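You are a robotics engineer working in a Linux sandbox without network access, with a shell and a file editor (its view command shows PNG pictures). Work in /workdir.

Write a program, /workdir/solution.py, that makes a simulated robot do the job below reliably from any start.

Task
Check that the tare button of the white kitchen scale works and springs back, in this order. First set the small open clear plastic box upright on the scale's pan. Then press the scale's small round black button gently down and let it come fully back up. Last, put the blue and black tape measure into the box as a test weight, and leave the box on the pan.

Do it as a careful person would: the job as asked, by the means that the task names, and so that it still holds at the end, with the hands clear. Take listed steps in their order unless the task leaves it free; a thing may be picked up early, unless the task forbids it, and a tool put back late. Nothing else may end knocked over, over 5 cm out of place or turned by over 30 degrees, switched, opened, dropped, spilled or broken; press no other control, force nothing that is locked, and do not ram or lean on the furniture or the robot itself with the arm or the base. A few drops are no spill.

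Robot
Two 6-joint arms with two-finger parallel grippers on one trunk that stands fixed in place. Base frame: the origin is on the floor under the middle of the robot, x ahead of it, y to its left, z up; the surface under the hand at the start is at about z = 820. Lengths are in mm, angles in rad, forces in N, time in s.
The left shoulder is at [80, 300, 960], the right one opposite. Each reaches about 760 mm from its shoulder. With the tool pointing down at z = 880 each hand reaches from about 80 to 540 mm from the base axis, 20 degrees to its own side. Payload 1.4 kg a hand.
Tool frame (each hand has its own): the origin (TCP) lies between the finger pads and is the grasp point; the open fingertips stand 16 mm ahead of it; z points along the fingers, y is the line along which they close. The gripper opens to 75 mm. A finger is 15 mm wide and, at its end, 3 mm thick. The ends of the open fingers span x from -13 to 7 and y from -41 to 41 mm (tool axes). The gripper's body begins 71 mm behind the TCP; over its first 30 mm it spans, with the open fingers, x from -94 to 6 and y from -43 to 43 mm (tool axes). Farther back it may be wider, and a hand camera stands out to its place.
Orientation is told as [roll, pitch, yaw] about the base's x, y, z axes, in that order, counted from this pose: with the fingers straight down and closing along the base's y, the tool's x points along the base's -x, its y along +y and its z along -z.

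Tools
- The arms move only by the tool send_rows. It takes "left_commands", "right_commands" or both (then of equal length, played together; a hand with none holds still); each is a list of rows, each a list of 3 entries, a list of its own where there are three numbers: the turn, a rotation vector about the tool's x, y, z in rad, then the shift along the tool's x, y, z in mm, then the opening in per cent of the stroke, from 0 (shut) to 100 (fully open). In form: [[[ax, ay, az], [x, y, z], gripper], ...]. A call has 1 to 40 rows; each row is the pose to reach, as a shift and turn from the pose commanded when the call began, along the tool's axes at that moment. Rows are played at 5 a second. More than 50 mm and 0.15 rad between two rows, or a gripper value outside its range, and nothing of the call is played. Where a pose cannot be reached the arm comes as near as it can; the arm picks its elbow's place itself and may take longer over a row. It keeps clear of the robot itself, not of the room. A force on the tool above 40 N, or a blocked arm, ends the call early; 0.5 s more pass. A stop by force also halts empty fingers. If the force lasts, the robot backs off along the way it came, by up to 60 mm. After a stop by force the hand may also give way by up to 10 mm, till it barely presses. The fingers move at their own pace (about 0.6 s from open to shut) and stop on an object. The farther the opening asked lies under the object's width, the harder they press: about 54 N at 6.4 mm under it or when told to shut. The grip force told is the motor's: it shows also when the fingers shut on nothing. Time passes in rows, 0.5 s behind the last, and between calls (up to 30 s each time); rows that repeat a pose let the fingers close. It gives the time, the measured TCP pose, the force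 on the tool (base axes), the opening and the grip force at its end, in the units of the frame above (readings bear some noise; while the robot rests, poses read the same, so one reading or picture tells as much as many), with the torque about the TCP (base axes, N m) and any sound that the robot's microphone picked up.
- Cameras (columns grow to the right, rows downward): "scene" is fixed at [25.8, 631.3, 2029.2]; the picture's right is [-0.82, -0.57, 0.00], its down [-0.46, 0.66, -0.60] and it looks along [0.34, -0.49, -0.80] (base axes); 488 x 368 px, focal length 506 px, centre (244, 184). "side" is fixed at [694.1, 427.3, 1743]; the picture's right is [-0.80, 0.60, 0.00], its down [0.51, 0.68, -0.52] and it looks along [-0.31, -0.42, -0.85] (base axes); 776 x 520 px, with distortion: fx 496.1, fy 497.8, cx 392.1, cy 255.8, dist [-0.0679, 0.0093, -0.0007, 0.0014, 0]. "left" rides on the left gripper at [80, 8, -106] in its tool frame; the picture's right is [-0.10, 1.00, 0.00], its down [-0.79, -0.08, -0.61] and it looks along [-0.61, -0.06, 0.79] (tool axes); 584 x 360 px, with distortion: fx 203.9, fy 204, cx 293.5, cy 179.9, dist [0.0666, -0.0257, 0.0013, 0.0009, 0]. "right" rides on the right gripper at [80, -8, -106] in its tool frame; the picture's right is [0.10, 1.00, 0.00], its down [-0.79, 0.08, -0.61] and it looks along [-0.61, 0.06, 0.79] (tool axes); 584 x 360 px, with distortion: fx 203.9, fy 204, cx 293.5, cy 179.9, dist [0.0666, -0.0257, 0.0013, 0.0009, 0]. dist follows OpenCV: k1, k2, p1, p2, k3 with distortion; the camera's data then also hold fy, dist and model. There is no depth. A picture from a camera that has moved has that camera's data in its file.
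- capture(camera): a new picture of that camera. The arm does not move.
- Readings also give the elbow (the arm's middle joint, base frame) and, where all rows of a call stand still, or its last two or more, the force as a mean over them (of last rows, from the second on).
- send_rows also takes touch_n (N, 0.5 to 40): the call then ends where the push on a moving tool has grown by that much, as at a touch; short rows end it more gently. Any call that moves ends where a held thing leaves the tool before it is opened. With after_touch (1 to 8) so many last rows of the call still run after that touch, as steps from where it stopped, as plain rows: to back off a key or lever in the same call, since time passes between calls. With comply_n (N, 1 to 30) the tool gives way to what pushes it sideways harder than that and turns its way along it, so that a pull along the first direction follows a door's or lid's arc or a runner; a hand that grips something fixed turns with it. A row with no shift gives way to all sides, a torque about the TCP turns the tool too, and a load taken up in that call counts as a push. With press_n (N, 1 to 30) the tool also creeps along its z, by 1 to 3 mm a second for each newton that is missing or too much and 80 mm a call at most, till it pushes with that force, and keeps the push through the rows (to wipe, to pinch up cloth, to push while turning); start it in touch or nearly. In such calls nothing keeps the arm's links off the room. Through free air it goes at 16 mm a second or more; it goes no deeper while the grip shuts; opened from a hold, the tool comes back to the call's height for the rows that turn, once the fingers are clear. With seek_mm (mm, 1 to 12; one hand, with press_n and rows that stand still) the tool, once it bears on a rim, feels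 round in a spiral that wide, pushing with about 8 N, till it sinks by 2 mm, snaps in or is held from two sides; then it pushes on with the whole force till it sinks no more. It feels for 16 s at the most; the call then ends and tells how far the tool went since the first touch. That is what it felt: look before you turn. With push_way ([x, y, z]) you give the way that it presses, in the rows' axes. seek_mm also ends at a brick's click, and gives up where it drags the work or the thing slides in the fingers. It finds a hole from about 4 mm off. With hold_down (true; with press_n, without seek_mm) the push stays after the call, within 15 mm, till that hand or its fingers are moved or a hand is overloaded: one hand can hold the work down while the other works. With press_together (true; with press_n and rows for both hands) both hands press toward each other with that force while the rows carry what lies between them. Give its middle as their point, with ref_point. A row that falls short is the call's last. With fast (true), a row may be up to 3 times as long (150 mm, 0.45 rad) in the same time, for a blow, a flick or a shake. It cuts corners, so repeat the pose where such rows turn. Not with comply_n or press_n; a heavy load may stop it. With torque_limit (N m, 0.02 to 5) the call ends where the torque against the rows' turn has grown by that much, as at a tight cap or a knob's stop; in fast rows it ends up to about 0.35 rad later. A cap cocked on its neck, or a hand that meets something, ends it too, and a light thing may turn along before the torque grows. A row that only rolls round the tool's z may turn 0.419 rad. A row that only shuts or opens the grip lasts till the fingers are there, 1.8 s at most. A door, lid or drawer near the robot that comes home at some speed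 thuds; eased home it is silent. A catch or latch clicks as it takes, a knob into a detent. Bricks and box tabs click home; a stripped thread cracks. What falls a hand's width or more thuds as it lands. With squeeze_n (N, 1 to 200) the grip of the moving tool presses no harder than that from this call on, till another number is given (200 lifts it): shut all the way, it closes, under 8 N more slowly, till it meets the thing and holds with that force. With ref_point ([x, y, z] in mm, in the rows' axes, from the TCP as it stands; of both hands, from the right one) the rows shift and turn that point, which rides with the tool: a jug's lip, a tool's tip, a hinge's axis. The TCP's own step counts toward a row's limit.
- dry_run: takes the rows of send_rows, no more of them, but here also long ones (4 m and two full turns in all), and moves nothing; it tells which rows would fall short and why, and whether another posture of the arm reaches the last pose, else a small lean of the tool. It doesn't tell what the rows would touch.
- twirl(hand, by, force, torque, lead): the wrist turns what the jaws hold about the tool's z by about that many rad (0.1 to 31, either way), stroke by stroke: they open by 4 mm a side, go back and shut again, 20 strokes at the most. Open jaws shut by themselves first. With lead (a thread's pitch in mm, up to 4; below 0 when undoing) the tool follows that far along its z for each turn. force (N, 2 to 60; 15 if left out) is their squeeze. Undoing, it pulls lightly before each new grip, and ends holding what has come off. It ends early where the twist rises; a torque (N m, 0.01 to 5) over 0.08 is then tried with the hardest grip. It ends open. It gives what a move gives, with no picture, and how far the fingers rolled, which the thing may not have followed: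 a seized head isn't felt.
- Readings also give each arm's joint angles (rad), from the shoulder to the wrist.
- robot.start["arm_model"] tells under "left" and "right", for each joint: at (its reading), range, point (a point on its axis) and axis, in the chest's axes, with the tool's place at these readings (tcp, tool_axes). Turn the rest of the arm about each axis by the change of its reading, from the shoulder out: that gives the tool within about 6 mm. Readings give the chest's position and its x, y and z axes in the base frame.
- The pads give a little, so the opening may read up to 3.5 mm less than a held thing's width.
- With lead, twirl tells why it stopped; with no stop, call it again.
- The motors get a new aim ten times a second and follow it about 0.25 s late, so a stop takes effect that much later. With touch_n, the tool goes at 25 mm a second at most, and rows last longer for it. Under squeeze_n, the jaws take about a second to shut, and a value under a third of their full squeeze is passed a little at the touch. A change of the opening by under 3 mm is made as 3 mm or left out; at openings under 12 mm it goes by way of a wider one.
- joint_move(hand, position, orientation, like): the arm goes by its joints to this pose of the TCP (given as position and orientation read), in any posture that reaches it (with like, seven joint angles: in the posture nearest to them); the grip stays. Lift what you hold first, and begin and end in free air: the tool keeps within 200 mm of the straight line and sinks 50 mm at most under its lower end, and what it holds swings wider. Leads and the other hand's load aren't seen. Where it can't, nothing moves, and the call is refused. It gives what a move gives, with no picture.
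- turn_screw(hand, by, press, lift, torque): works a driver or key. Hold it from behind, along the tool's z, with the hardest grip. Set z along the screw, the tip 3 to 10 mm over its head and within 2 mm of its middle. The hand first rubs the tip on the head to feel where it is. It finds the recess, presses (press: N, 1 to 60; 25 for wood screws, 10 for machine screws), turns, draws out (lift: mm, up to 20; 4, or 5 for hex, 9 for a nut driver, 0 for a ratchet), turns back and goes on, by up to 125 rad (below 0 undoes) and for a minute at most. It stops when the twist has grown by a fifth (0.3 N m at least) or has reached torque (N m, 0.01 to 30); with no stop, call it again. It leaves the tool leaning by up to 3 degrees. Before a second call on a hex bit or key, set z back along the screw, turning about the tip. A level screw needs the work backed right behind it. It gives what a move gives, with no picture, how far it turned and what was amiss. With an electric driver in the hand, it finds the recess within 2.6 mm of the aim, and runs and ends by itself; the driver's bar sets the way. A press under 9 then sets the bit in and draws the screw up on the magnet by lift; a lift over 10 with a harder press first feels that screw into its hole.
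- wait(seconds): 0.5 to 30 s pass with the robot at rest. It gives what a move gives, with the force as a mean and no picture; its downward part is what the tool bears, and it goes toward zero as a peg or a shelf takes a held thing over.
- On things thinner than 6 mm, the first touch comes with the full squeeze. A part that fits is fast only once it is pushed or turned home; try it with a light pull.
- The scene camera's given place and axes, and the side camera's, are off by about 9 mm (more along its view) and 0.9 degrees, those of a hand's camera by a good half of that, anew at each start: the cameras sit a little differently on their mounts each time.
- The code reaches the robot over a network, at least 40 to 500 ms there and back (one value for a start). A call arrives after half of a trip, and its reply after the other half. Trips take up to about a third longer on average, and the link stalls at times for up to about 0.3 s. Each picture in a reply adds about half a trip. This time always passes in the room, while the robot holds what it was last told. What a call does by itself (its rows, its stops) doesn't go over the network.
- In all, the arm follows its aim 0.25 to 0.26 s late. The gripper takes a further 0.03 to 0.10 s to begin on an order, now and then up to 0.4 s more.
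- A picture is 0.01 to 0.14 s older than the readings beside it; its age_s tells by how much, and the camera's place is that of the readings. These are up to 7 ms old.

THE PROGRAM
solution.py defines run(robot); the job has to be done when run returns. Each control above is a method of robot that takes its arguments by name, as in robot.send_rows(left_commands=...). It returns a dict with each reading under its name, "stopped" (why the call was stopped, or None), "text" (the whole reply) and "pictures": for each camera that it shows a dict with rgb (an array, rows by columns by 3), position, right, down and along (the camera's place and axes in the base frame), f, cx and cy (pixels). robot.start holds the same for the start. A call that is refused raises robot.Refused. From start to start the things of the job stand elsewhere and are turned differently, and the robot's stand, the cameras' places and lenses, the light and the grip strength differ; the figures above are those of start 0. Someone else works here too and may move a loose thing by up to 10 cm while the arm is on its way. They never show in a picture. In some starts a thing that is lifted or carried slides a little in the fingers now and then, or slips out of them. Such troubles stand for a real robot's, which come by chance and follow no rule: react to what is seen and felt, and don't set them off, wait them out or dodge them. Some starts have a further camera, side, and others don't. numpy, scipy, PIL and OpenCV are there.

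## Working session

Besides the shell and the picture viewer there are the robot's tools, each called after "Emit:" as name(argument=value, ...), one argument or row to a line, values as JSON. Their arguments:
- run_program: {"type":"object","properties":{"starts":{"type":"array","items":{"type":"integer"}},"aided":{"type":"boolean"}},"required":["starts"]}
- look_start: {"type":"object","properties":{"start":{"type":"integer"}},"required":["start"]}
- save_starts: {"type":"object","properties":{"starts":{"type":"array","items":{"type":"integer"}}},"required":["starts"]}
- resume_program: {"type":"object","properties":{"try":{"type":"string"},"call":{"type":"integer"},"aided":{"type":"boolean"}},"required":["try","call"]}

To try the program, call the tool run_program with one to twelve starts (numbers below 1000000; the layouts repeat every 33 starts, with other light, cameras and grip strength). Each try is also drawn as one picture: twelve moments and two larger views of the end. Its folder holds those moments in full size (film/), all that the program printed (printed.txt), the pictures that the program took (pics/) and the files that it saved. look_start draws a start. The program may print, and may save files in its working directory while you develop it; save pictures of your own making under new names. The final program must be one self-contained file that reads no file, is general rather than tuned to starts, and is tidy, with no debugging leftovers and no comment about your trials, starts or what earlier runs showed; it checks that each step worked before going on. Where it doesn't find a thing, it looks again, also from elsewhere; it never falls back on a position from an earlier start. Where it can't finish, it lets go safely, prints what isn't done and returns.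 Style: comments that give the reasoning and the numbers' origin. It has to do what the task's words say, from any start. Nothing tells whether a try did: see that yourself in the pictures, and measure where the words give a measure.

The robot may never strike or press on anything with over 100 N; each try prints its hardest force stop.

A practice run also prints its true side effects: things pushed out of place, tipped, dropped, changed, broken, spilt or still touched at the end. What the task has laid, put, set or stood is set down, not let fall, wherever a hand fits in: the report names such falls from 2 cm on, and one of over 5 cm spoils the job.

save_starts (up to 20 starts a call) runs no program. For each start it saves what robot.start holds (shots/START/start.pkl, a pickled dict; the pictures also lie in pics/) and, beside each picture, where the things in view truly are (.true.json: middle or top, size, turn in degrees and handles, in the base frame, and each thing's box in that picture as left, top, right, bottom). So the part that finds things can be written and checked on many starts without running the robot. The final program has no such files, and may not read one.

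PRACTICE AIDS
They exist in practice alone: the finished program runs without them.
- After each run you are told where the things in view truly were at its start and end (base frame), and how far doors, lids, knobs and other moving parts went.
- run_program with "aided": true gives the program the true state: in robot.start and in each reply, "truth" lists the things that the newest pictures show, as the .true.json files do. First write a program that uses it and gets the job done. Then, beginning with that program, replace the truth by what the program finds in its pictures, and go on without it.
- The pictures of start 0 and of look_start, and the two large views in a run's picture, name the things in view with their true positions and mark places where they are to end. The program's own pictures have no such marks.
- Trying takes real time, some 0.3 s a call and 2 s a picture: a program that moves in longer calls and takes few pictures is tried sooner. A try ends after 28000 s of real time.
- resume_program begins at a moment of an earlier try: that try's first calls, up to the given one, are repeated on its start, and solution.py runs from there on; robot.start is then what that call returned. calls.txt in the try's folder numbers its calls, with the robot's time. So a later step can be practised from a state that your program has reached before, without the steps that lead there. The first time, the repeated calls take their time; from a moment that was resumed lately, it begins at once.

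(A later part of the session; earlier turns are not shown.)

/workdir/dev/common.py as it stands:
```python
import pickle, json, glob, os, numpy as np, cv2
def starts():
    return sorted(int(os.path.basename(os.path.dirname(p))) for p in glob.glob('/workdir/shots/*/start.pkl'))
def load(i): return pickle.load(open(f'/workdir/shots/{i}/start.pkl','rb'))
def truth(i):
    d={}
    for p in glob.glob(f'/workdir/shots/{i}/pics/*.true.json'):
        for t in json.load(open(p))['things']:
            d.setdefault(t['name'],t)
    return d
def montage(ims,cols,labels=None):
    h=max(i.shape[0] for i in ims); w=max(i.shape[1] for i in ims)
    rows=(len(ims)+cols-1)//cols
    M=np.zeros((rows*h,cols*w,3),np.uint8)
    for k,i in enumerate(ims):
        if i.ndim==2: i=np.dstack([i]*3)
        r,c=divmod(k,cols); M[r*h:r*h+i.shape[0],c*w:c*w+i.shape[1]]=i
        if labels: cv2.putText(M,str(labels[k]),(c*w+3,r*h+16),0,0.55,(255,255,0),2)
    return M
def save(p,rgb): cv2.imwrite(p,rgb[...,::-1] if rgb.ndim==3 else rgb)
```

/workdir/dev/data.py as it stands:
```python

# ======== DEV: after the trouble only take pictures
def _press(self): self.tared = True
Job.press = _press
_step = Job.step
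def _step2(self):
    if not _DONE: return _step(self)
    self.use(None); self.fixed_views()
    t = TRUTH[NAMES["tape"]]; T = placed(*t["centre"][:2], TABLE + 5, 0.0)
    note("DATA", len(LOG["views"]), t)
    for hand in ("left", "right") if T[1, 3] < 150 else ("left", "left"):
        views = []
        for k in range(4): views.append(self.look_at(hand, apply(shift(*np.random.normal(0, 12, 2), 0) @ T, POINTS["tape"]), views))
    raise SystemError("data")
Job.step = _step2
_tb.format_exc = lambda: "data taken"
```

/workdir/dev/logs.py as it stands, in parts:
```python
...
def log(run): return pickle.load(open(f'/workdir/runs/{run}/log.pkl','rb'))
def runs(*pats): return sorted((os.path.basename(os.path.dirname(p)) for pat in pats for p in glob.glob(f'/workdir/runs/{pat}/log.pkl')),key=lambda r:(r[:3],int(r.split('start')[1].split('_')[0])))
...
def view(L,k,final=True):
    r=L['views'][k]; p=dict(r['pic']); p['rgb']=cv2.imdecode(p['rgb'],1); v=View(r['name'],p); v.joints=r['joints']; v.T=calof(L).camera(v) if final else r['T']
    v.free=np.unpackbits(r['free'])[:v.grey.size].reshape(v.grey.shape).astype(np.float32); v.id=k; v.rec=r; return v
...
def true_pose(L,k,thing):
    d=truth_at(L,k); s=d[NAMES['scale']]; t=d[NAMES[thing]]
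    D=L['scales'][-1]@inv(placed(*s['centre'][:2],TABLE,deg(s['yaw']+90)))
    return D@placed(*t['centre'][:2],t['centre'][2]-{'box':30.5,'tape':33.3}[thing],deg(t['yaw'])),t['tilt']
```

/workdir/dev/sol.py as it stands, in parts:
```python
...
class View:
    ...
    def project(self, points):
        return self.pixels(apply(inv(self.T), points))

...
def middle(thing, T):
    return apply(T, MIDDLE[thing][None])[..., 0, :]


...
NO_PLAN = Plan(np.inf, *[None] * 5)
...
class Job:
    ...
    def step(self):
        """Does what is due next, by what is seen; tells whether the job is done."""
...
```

Emit:
run_program(
  starts=[3305,6601,6619,9907,9911,9920,9925,13222,13206,13232],
  aided=true,
)

```text
start 3305: the program ran to its end; ended at 323 s after 130 calls; force stops 0; side effects: none; picture: runs/015_start3305/film.png
truly, at the start (base frame, mm): small lidded box middle [591.0, -204.0, 850.0], turned -134.0 degrees; kitchen scale pan top [568.0, 29.0, 838.0], turned -90.0 degrees; kitchen scale tare button middle [464.0, -26.0, 839.0], slid to -0.0 (shut 0.0, open 2.0); tape measure middle [480.0, 195.0, 853.0], turned 3.0 degrees; marker pen middle [520.0, 459.0, 829.0], turned 90.0 degrees; kitchen scale middle [550.0, 29.0, 829.0], turned -90.0 degrees; top packing chest drawer middle [585.0, -100.0, 644.0], slid to 0.0 (shut 0.0, open 368.0); glass storage jar middle [780.0, -171.0, 886.0], turned 90.0 degrees; thread cone middle [795.0, 215.0, 879.0], turned 90.0 degrees; lid middle [780.0, -171.0, 954.0], turned 90.0 degrees; thread cone middle [795.0, 405.0, 879.0], turned 90.0 degrees; thread cone middle [820.0, 320.0, 879.0], turned 90.0 degrees; wide funnel middle [740.0, -11.0, 857.0], turned 90.0 degrees
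truly, at the end (base frame, mm): small lidded box middle [572.0, 32.0, 868.0], turned 169.0 degrees; kitchen scale pan top [568.0, 29.0, 838.0], turned -90.0 degrees; kitchen scale tare button middle [464.0, -26.0, 839.0], slid to -0.0 (shut 0.0, open 2.0); tape measure middle [473.0, 216.0, 853.0], turned 5.0 degrees; kitchen scale middle [550.0, 29.0, 829.0], turned -90.0 degrees; marker pen middle [520.0, 459.0, 829.0], turned 90.0 degrees; thread cone middle [795.0, 215.0, 879.0], turned 90.0 degrees; thread cone middle [820.0, 320.0, 879.0], turned 90.0 degrees; thread cone middle [795.0, 405.0, 879.0], turned 90.0 degrees; thread cone middle [820.0, 130.0, 879.0], turned 90.0 degrees; wide funnel middle [740.0, -11.0, 857.0], turned 90.0 degrees
truly, parts that move: kitchen scale tare button slides from 0 (shut) to 2 (open) mm: -0 at the start, -0 to -0 on the way, -0 at the end; top packing chest drawer slides from 0 (shut) to 368 (open) mm: 0 at the start, 0 to 0 on the way, 0 at the end
Looking again, because the tape slipped out of the fingers.
data taken

start 6601: the program ran to its end; ended at 328 s after 144 calls; force stops 0; side effects: none; picture: runs/015_start6601/film.png
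truly, at the start (base frame, mm): small lidded box middle [532.0, -213.0, 850.0], turned -125.0 degrees; kitchen scale pan top [518.0, 26.0, 838.0], turned -90.0 degrees; kitchen scale tare button middle [414.0, -29.0, 839.0], slid to -0.0 (shut 0.0, open 2.0); tape measure middle [582.0, 246.0, 853.0], turned -171.0 degrees; marker pen middle [470.0, 456.0, 829.0], turned 90.0 degrees; kitchen scale middle [500.0, 26.0, 829.0], turned -90.0 degrees; top packing chest drawer middle [535.0, -100.0, 644.0], slid to 0.0 (shut 0.0, open 368.0); glass storage jar middle [730.0, -174.0, 886.0], turned 90.0 degrees; lid middle [730.0, -174.0, 954.0], turned 90.0 degrees; thread cone middle [745.0, 215.0, 879.0], turned 90.0 degrees; thread cone middle [745.0, 405.0, 879.0], turned 90.0 degrees; thread cone middle [770.0, 320.0, 879.0], turned 90.0 degrees; wide funnel middle [690.0, -14.0, 857.0], turned 90.0 degrees; thread cone middle [770.0, 130.0, 879.0], turned 90.0 degrees; desk lamp cord middle [779.0, -477.0, 848.0]
truly, at the end (base frame, mm): small lidded box middle [516.0, 28.0, 868.0], turned -168.0 degrees; kitchen scale pan top [518.0, 26.0, 838.0], turned -90.0 degrees; kitchen scale tare button middle [414.0, -29.0, 839.0], slid to -0.0 (shut 0.0, open 2.0); tape measure middle [486.0, 177.0, 836.0], turned -135.0 degrees; marker pen middle [470.0, 456.0, 829.0], turned 90.0 degrees; kitchen scale middle [500.0, 26.0, 829.0], turned -90.0 degrees; thread cone middle [745.0, 215.0, 879.0], turned 90.0 degrees; thread cone middle [745.0, 405.0, 879.0], turned 90.0 degrees; thread cone middle [770.0, 320.0, 879.0], turned 90.0 degrees; thread cone middle [770.0, 130.0, 879.0], turned 90.0 degrees; wide funnel middle [690.0, -14.0, 857.0], turned 90.0 degrees
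truly, parts that move: kitchen scale tare button slides from 0 (shut) to 2 (open) mm: -0 at the start, -0 to -0 on the way, -0 at the end; top packing chest drawer slides from 0 (shut) to 368 (open) mm: 0 at the start, 0 to 0 on the way, 0 at the end
Looking again, because the tape slipped out of the fingers.
data taken

start 6619: the program ran to its end; ended at 351 s after 140 calls; force stops 0; side effects: none; picture: runs/015_start6619/film.png
truly, at the start (base frame, mm): small lidded box middle [600.0, -365.0, 850.0], turned 143.0 degrees; kitchen scale pan top [568.0, -90.0, 838.0], turned -90.0 degrees; kitchen scale tare button middle [464.0, -145.0, 839.0], slid to -0.0 (shut 0.0, open 2.0); tape measure middle [564.0, 170.0, 853.0], turned -8.0 degrees; marker pen middle [520.0, 340.0, 829.0], turned 90.0 degrees; thread cone middle [795.0, 265.0, 879.0], turned 90.0 degrees; kitchen scale middle [550.0, -90.0, 829.0], turned -90.0 degrees; thread cone middle [795.0, 455.0, 879.0], turned 90.0 degrees; thread cone middle [820.0, 370.0, 879.0], turned 90.0 degrees; thread cone middle [820.0, 180.0, 879.0], turned 90.0 degrees
truly, at the end (base frame, mm): small lidded box middle [569.0, -88.0, 868.0], turned 140.0 degrees; kitchen scale pan top [568.0, -90.0, 838.0], turned -90.0 degrees; kitchen scale tare button middle [464.0, -145.0, 839.0], slid to -0.0 (shut 0.0, open 2.0); tape measure middle [566.0, 51.0, 853.0], turned -31.0 degrees; kitchen scale middle [550.0, -90.0, 829.0], turned -90.0 degrees; wide funnel middle [740.0, -130.0, 857.0], turned 90.0 degrees; marker pen middle [520.0, 340.0, 829.0], turned 90.0 degrees; top packing chest drawer middle [585.0, -50.0, 644.0], slid to 0.0 (shut 0.0, open 368.0); thread cone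 middle [820.0, 180.0, 879.0], turned 90.0 degrees; lid middle [780.0, -290.0, 954.0], turned 90.0 degrees; thread cone middle [795.0, 265.0, 879.0], turned 90.0 degrees; glass storage jar middle [780.0, -290.0, 886.0], turned 90.0 degrees
truly, parts that move: kitchen scale tare button slides from 0 (shut) to 2 (open) mm: -0 at the start, -0 to -0 on the way, -0 at the end; top packing chest drawer slides from 0 (shut) to 368 (open) mm: 0 at the start, 0 to 0 on the way, 0 at the end; desk lamp switch slides from 0 (shut) to 2 (open) mm: -0 at the start, -0 to -0 on the way, -0 at the end
Looking again, because the tape slipped out of the fingers.
data taken

start 9907: the program ran to its end; ended at 319 s after 138 calls; force stops 0; side effects: none; picture: runs/015_start9907/film.png
truly, at the start (base frame, mm): small lidded box middle [526.0, -282.0, 850.0], turned 154.0 degrees; kitchen scale pan top [518.0, -65.0, 838.0], turned -90.0 degrees; kitchen scale tare button middle [414.0, -120.0, 839.0], slid to -0.0 (shut 0.0, open 2.0); tape measure middle [567.0, 158.0, 853.0], turned -32.0 degrees; marker pen middle [470.0, 365.0, 829.0], turned 90.0 degrees; thread cone middle [745.0, 265.0, 879.0], turned 90.0 degrees; thread cone middle [770.0, 370.0, 879.0], turned 90.0 degrees; thread cone middle [745.0, 455.0, 879.0], turned 90.0 degrees; kitchen scale middle [500.0, -65.0, 829.0], turned -90.0 degrees; thread cone middle [770.0, 180.0, 879.0], turned 90.0 degrees; desk lamp middle [651.0, -660.0, 1048.0], turned -70.0 degrees; top packing chest drawer middle [535.0, -50.0, 644.0], slid to 0.0 (shut 0.0, open 368.0)
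truly, at the end (base frame, mm): small lidded box middle [518.0, -67.0, 868.0], turned 142.0 degrees; kitchen scale pan top [518.0, -65.0, 838.0], turned -90.0 degrees; kitchen scale tare button middle [414.0, -120.0, 839.0], slid to -0.0 (shut 0.0, open 2.0); tape measure middle [537.0, 81.0, 836.0], turned -44.0 degrees; kitchen scale middle [500.0, -65.0, 829.0], turned -90.0 degrees; marker pen middle [470.0, 365.0, 829.0], turned 90.0 degrees; thread cone middle [770.0, 180.0, 879.0], turned 90.0 degrees; wide funnel middle [690.0, -105.0, 857.0], turned 90.0 degrees; thread cone middle [745.0, 265.0, 879.0], turned 90.0 degrees; top packing chest drawer middle [535.0, -50.0, 644.0], slid to 0.0 (shut 0.0, open 368.0)
truly, parts that move: kitchen scale tare button slides from 0 (shut) to 2 (open) mm: -0 at the start, -0 to -0 on the way, -0 at the end; top packing chest drawer slides from 0 (shut) to 368 (open) mm: 0 at the start, 0 to 0 on the way, 0 at the end; desk lamp switch slides from 0 (shut) to 2 (open) mm: -0 at the start, -0 to -0 on the way, -0 at the end
Looking again, because the tape slipped out of the fingers.
data taken

start 9911: the program ran to its end; ended at 306 s after 146 calls; force stops 0; side effects: none; picture: runs/015_start9911/film.png
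truly, at the start (base frame, mm): small lidded box middle [444.0, -190.0, 850.0], turned 5.0 degrees; kitchen scale pan top [518.0, 126.0, 838.0], turned -90.0 degrees; kitchen scale tare button middle [414.0, 71.0, 839.0], slid to -0.0 (shut 0.0, open 2.0); tape measure middle [628.0, 270.0, 853.0], turned -26.0 degrees; kitchen scale middle [500.0, 126.0, 829.0], turned -90.0 degrees; marker pen middle [470.0, 556.0, 829.0], turned 90.0 degrees; thread cone middle [745.0, 315.0, 879.0], turned 90.0 degrees; wide funnel middle [690.0, 86.0, 857.0], turned 90.0 degrees; thread cone middle [770.0, 230.0, 879.0], turned 90.0 degrees; thread cone middle [770.0, 420.0, 879.0], turned 90.0 degrees; desk lamp cord middle [779.0, -377.0, 848.0]; thread cone middle [745.0, 505.0, 879.0], turned 90.0 degrees; glass storage jar middle [730.0, -74.0, 886.0], turned 90.0 degrees; lid middle [730.0, -74.0, 954.0], turned 90.0 degrees; top packing chest drawer middle [535.0, 0.0, 644.0], slid to 0.0 (shut 0.0, open 368.0); desk lamp middle [651.0, -610.0, 1048.0], turned -70.0 degrees
truly, at the end (base frame, mm): small lidded box middle [522.0, 134.0, 868.0], turned 0.0 degrees; kitchen scale pan top [518.0, 126.0, 838.0], turned -90.0 degrees; kitchen scale tare button middle [414.0, 71.0, 839.0], slid to -0.0 (shut 0.0, open 2.0); tape measure middle [519.0, 275.0, 836.0], turned -10.0 degrees; kitchen scale middle [500.0, 126.0, 829.0], turned -90.0 degrees; wide funnel middle [690.0, 86.0, 857.0], turned 90.0 degrees; thread cone middle [745.0, 315.0, 879.0], turned 90.0 degrees; thread cone middle [770.0, 230.0, 879.0], turned 90.0 degrees; marker pen middle [470.0, 556.0, 829.0], turned 90.0 degrees; lid middle [730.0, -74.0, 954.0], turned 90.0 degrees; glass storage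 jar middle [730.0, -74.0, 886.0], turned 90.0 degrees; thread cone middle [770.0, 420.0, 879.0], turned 90.0 degrees; top packing chest drawer middle [535.0, 0.0, 644.0], slid to 0.0 (shut 0.0, open 368.0)
truly, parts that move: kitchen scale tare button slides from 0 (shut) to 2 (open) mm: -0 at the start, -0 to -0 on the way, -0 at the end; top packing chest drawer slides from 0 (shut) to 368 (open) mm: 0 at the start, 0 to 0 on the way, 0 at the end
Looking again, because the tape slipped out of the fingers.
data taken

start 9920: the program ran to its end; ended at 402 s after 148 calls; force stops 0; side effects: none; picture: runs/015_start9920/film.png
truly, at the start (base frame, mm): small lidded box middle [535.0, -270.0, 850.0], turned 108.0 degrees; kitchen scale pan top [536.0, -30.0, 838.0], turned -90.0 degrees; kitchen scale tare button middle [432.0, -85.0, 839.0], slid to -0.0 (shut 0.0, open 2.0); tape measure middle [485.0, 99.0, 853.0], turned 180.0 degrees; marker pen middle [488.0, 400.0, 829.0], turned 90.0 degrees; kitchen scale middle [518.0, -30.0, 829.0], turned -90.0 degrees; thread cone middle [795.0, 215.0, 879.0], turned 90.0 degrees; thread cone middle [795.0, 405.0, 879.0], turned 90.0 degrees; thread cone middle [820.0, 320.0, 879.0], turned 90.0 degrees
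truly, at the end (base frame, mm): small lidded box middle [540.0, -31.0, 868.0], turned 172.0 degrees; kitchen scale pan top [536.0, -30.0, 838.0], turned -90.0 degrees; kitchen scale tare button middle [432.0, -85.0, 839.0], slid to -0.0 (shut 0.0, open 2.0); tape measure middle [540.0, 206.0, 836.0], turned 125.0 degrees; marker pen middle [488.0, 400.0, 829.0], turned 90.0 degrees; thread cone middle [795.0, 405.0, 879.0], turned 90.0 degrees; thread cone middle [795.0, 215.0, 879.0], turned 90.0 degrees; thread cone middle [820.0, 320.0, 879.0], turned 90.0 degrees; kitchen scale middle [518.0, -30.0, 829.0], turned -90.0 degrees; thread cone middle [820.0, 130.0, 879.0], turned 90.0 degrees
truly, parts that move: kitchen scale tare button slides from 0 (shut) to 2 (open) mm: -0 at the start, -0 to -0 on the way, -0 at the end; top packing chest drawer slides from 0 (shut) to 368 (open) mm: 0 at the start, 0 to 0 on the way, 0 at the end
Looking again, because the tape slipped out of the fingers.
data taken

start 9925: the program ran to its end; ended at 314 s after 141 calls; force stops 0; side effects: tape measure on the floor; picture: runs/015_start9925/film.png
truly, at the start (base frame, mm): small lidded box middle [544.0, -374.0, 850.0], turned 87.0 degrees; kitchen scale pan top [568.0, -25.0, 838.0], turned -90.0 degrees; kitchen scale tare button middle [464.0, -80.0, 839.0], slid to -0.0 (shut 0.0, open 2.0); tape measure middle [482.0, 137.0, 853.0], turned 105.0 degrees; marker pen middle [520.0, 405.0, 829.0], turned 90.0 degrees; kitchen scale middle [550.0, -25.0, 829.0], turned -90.0 degrees; thread cone middle [795.0, 265.0, 879.0], turned 90.0 degrees; thread cone middle [795.0, 455.0, 879.0], turned 90.0 degrees; thread cone middle [820.0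, 370.0, 879.0], turned 90.0 degrees; thread cone middle [820.0, 180.0, 879.0], turned 90.0 degrees
truly, at the end (base frame, mm): small lidded box middle [568.0, -27.0, 868.0], turned 142.0 degrees; kitchen scale pan top [568.0, -26.0, 838.0], turned -90.0 degrees; kitchen scale tare button middle [464.0, -81.0, 839.0], slid to -0.0 (shut 0.0, open 2.0); tape measure middle [138.0, 321.0, 16.0], turned 132.0 degrees; marker pen middle [520.0, 405.0, 829.0], turned 90.0 degrees
truly, parts that move: kitchen scale tare button slides from 0 (shut) to 2 (open) mm: -0 at the start, -0 to -0 on the way, -0 at the end; top packing chest drawer slides from 0 (shut) to 368 (open) mm: 0 at the start, 0 to 0 on the way, 0 at the end; desk lamp switch slides from 0 (shut) to 2 (open) mm: -0 at the start, -0 to -0 on the way, -0 at the end
Looking again, because the tape slipped out of the fingers.
data taken

start 13222: the program ran to its end; ended at 341 s after 146 calls; force stops 0; side effects: none; picture: runs/015_start13222/film.png
truly, at the start (base frame, mm): small lidded box middle [538.0, -342.0, 850.0], turned 120.0 degrees; kitchen scale pan top [568.0, -13.0, 838.0], turned -90.0 degrees; kitchen scale tare button middle [464.0, -68.0, 839.0], slid to -0.0 (shut 0.0, open 2.0); tape measure middle [475.0, 223.0, 853.0], turned 164.0 degrees; marker pen middle [520.0, 417.0, 829.0], turned 90.0 degrees; kitchen scale middle [550.0, -13.0, 829.0], turned -90.0 degrees; thread cone middle [795.0, 265.0, 879.0], turned 90.0 degrees; thread cone middle [795.0, 455.0, 879.0], turned 90.0 degrees; thread cone middle [820.0, 370.0, 879.0], turned 90.0 degrees; thread cone middle [820.0, 180.0, 879.0], turned 90.0 degrees
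truly, at the end (base frame, mm): small lidded box middle [569.0, -17.0, 868.0], turned 159.0 degrees; kitchen scale pan top [568.0, -13.0, 838.0], turned -90.0 degrees; kitchen scale tare button middle [464.0, -68.0, 839.0], slid to -0.0 (shut 0.0, open 2.0); tape measure middle [562.0, 116.0, 836.0], turned 165.0 degrees; kitchen scale middle [550.0, -13.0, 829.0], turned -90.0 degrees; marker pen middle [520.0, 417.0, 829.0], turned 90.0 degrees; wide funnel middle [740.0, -53.0, 857.0], turned 90.0 degrees; thread cone middle [795.0, 265.0, 879.0], turned 90.0 degrees; thread cone middle [820.0, 180.0, 879.0], turned 90.0 degrees; top packing chest drawer middle [585.0, -50.0, 644.0], slid to 0.0 (shut 0.0, open 368.0)
truly, parts that move: kitchen scale tare button slides from 0 (shut) to 2 (open) mm: -0 at the start, -0 to -0 on the way, -0 at the end; top packing chest drawer slides from 0 (shut) to 368 (open) mm: 0 at the start, 0 to 0 on the way, 0 at the end
Looking again, because the tape slipped out of the fingers.
data taken

start 13206: the program ran to its end; ended at 353 s after 150 calls; force stops 0; side effects: none; picture: runs/015_start13206/film.png
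truly, at the start (base frame, mm): small lidded box middle [526.0, -284.0, 850.0], turned 121.0 degrees; kitchen scale pan top [585.0, -30.0, 838.0], turned -90.0 degrees; kitchen scale tare button middle [481.0, -85.0, 839.0], slid to -0.0 (shut 0.0, open 2.0); tape measure middle [601.0, 309.0, 853.0], turned -70.0 degrees; marker pen middle [537.0, 400.0, 829.0], turned 90.0 degrees; kitchen scale middle [567.0, -30.0, 829.0], turned -90.0 degrees
truly, at the end (base frame, mm): small lidded box middle [582.0, -24.0, 868.0], turned 145.0 degrees; kitchen scale pan top [585.0, -30.0, 838.0], turned -90.0 degrees; kitchen scale tare button middle [481.0, -85.0, 839.0], slid to -0.0 (shut 0.0, open 2.0); tape measure middle [574.0, -18.0, 858.0], turned -35.0 degrees; kitchen scale middle [567.0, -30.0, 829.0], turned -90.0 degrees; wide funnel middle [757.0, -70.0, 857.0], turned 90.0 degrees; lid middle [797.0, -230.0, 954.0], turned 90.0 degrees; marker pen middle [537.0, 400.0, 829.0], turned 90.0 degrees; glass storage jar middle [797.0, -230.0, 886.0], turned 90.0 degrees; thread cone middle [870.0, 130.0, 879.0], turned 90.0 degrees; top packing chest drawer middle [635.0, -100.0, 644.0], slid to 0.0 (shut 0.0, open 368.0); thread cone middle [845.0, 215.0, 879.0], turned 90.0 degrees
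truly, parts that move: kitchen scale tare button slides from 0 (shut) to 2 (open) mm: -0 at the start, -0 to -0 on the way, -0 at the end; top packing chest drawer slides from 0 (shut) to 368 (open) mm: 0 at the start, 0 to 0 on the way, 0 at the end
Looking again, because the tape slipped out of the fingers.
data taken

start 13232: the program ran to its end; ended at 652 s after 327 calls; force stops 0; side effects: none; picture: runs/015_start13232/film.png
truly, at the start (base frame, mm): small lidded box middle [607.0, -395.0, 850.0], turned -175.0 degrees; kitchen scale pan top [618.0, -82.0, 838.0], turned -90.0 degrees; kitchen scale tare button middle [514.0, -137.0, 839.0], slid to -0.0 (shut 0.0, open 2.0); tape measure middle [575.0, 124.0, 853.0], turned 1.0 degrees; marker pen middle [570.0, 348.0, 829.0], turned 90.0 degrees; kitchen scale middle [600.0, -82.0, 829.0], turned -90.0 degrees; thread cone middle [845.0, 265.0, 879.0], turned 90.0 degrees
truly, at the end (base frame, mm): small lidded box middle [617.0, -78.0, 868.0], turned 161.0 degrees; kitchen scale pan top [618.0, -82.0, 838.0], turned -90.0 degrees; kitchen scale tare button middle [514.0, -137.0, 839.0], slid to -0.0 (shut 0.0, open 2.0); tape measure middle [593.0, 82.0, 836.0], turned -18.0 degrees; marker pen middle [570.0, 348.0, 829.0], turned 90.0 degrees
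truly, parts that move: kitchen scale tare button slides from 0 (shut) to 2 (open) mm: -0 at the start, -0 to -0 on the way, -0 at the end; top packing chest drawer slides from 0 (shut) to 368 (open) mm: 0 at the start, 0 to 0 on the way, 0 at the end; desk lamp switch slides from 0 (shut) to 2 (open) mm: -0 at the start, -0 to -0 on the way, -0 at the end; right packing chest door turns from 0 (shut) to 108 (open) degrees: 0 at the start, 0 to 0 on the way, 0 at the end
Looking again, because the box seems to have been moved.
Looking again, because the left arm stopped: stopped in row 5 (left hand): the held thing left the tool; the commanded pose is now the measured one.
Not finished, because too many attempts have failed: the button has not been pressed; the tape measure is not in the box.
```

```bash
cd /workdir/dev; export OMP_NUM_THREADS=1
cat > fallen.py <<'E'
from logs import *
import ast
def cases():
    out=[]
    for r in runs('015*','016*'):
        L=log(r); N=[n for n in L['notes'] if n.startswith('DATA')]
        if not N: continue
        k=int(N[0].split()[1]); t=ast.literal_eval(N[0].split(' ',2)[2])
        if t['centre'][2]<800: continue
        out.append((r,L,k,t))
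    return out
if __name__=='__main__':
    ims=[];lab=[]
    for r,L,k,t in cases():
        print(r,k,{a:t[a] for a in('centre','size','yaw','tilt') if a in t})
        G=true_pose(L,k,'tape')[0]
        for j in (k,k+1,k+5):
            v=view(L,j); u,w=v.project(middle('tape',G)[None])[0].astype(int)
            im=cv2.copyMakeBorder(v.rgb,60,60,60,60,0)[w+10:w+110,u+10:u+110]; ims.append(cv2.resize((255*(im/255.)**0.7).astype(np.uint8),None,fx=2,fy=2,interpolation=cv2.INTER_CUBIC)); lab.append(r[9:])
    save('m0.png',montage(ims,6,lab))
E
python fallen.py
```

```text
015_start3305 46 {'centre': [473.0, 216.0, 853.0], 'size': [72.0, 32.0, 67.0], 'yaw': 5.0, 'tilt': 1}
015_start6601 52 {'centre': [486.0, 177.0, 836.0], 'size': [72.0, 32.0, 67.0], 'yaw': -135.0, 'tilt': 90}
015_start6619 51 {'centre': [566.0, 51.0, 853.0], 'size': [72.0, 32.0, 67.0], 'yaw': -31.0, 'tilt': 1}
015_start9907 51 {'centre': [537.0, 81.0, 836.0], 'size': [72.0, 32.0, 67.0], 'yaw': -44.0, 'tilt': 90}
015_start9911 53 {'centre': [519.0, 275.0, 836.0], 'size': [72.0, 32.0, 67.0], 'yaw': -10.0, 'tilt': 90}
015_start9920 55 {'centre': [540.0, 206.0, 836.0], 'size': [72.0, 32.0, 67.0], 'yaw': 125.0, 'tilt': 90}
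015_start13206 55 {'centre': [574.0, -18.0, 858.0], 'size': [72.0, 32.0, 67.0], 'yaw': -35.0, 'tilt': 90}
015_start13222 54 {'centre': [562.0, 116.0, 836.0], 'size': [72.0, 32.0, 67.0], 'yaw': 165.0, 'tilt': 90}
```

View /workdir/dev/m0.png

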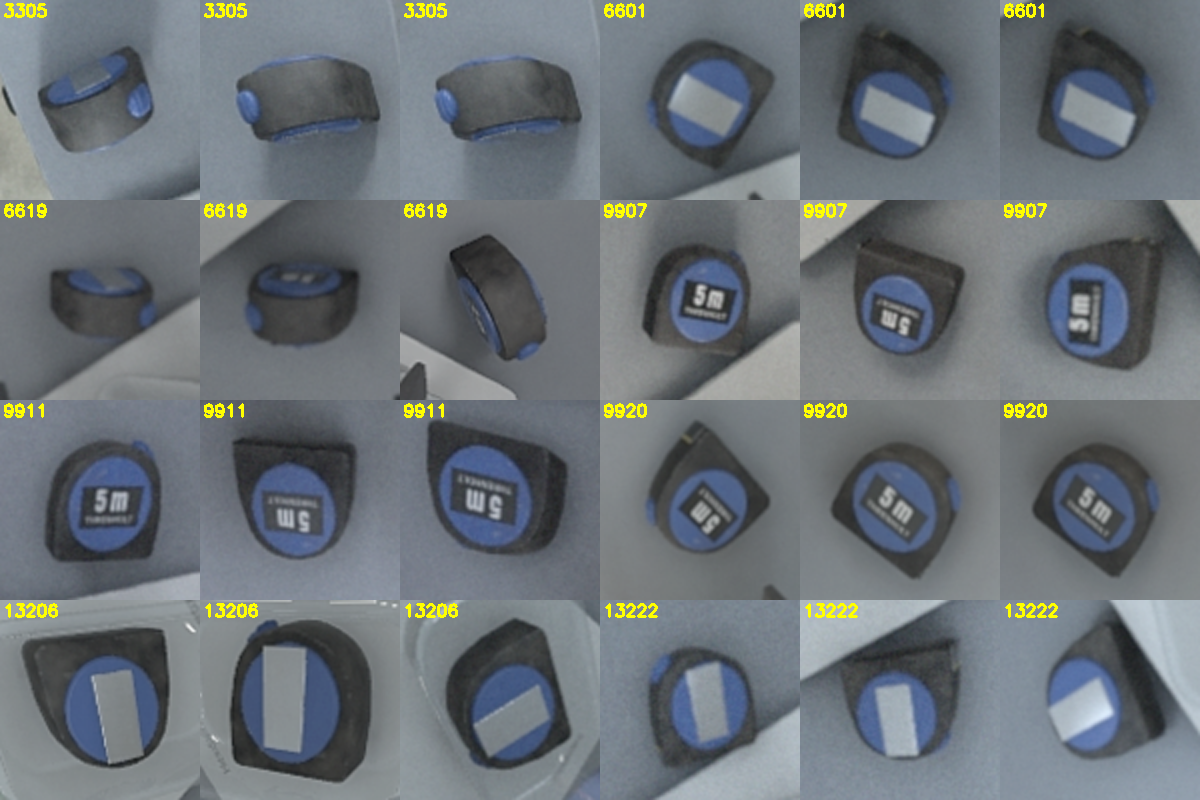

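```bash
cd /workdir/dev; ls; cat build.sh; wc -l parts/*
```

```text
aided.py
build.sh
cache3.py
common.py
data.py
e1.py
e10.py
e2.py
e3.py
e4.py
e5.py
e6.py
e7.py
e8.py
e9.py
f1.py
f2.py
fallen.py
kin.py
log.py
logs.py
m0.png
m1.png
m2.png
m3.png
moved.py
mv.py
o1
o2
parts
parts_v1
s0.png
s1.png
s2.png
s5.png
sol.py
t1.py
t10.py
t11.py
t12.py
t13.py
t2.py
t3.py
t4.py
t5.py
t6.py
t7.py
t8.py
t9.py
trouble.py
tube.py
v1.py
v2.py
v3.py
v4.py
v5.py
views.pkl
vis0.py
z.png
z2.png
#!/bin/sh
cd /workdir/dev
cat parts/*.py > sol.py
if [ "$1" != "none" ]; then cp sol.py ../solution.py; for f in "$@"; do cat $f >> ../solution.py; done; fi
  168 parts/10_base.py
  218 parts/20_shapes.py
  175 parts/30_scale.py
   87 parts/40_things.py
  187 parts/45_seeing.py
  207 parts/50_plans.py
  152 parts/60_rig.py
   55 parts/65_load.py
  316 parts/70_job.py
 1565 total
```

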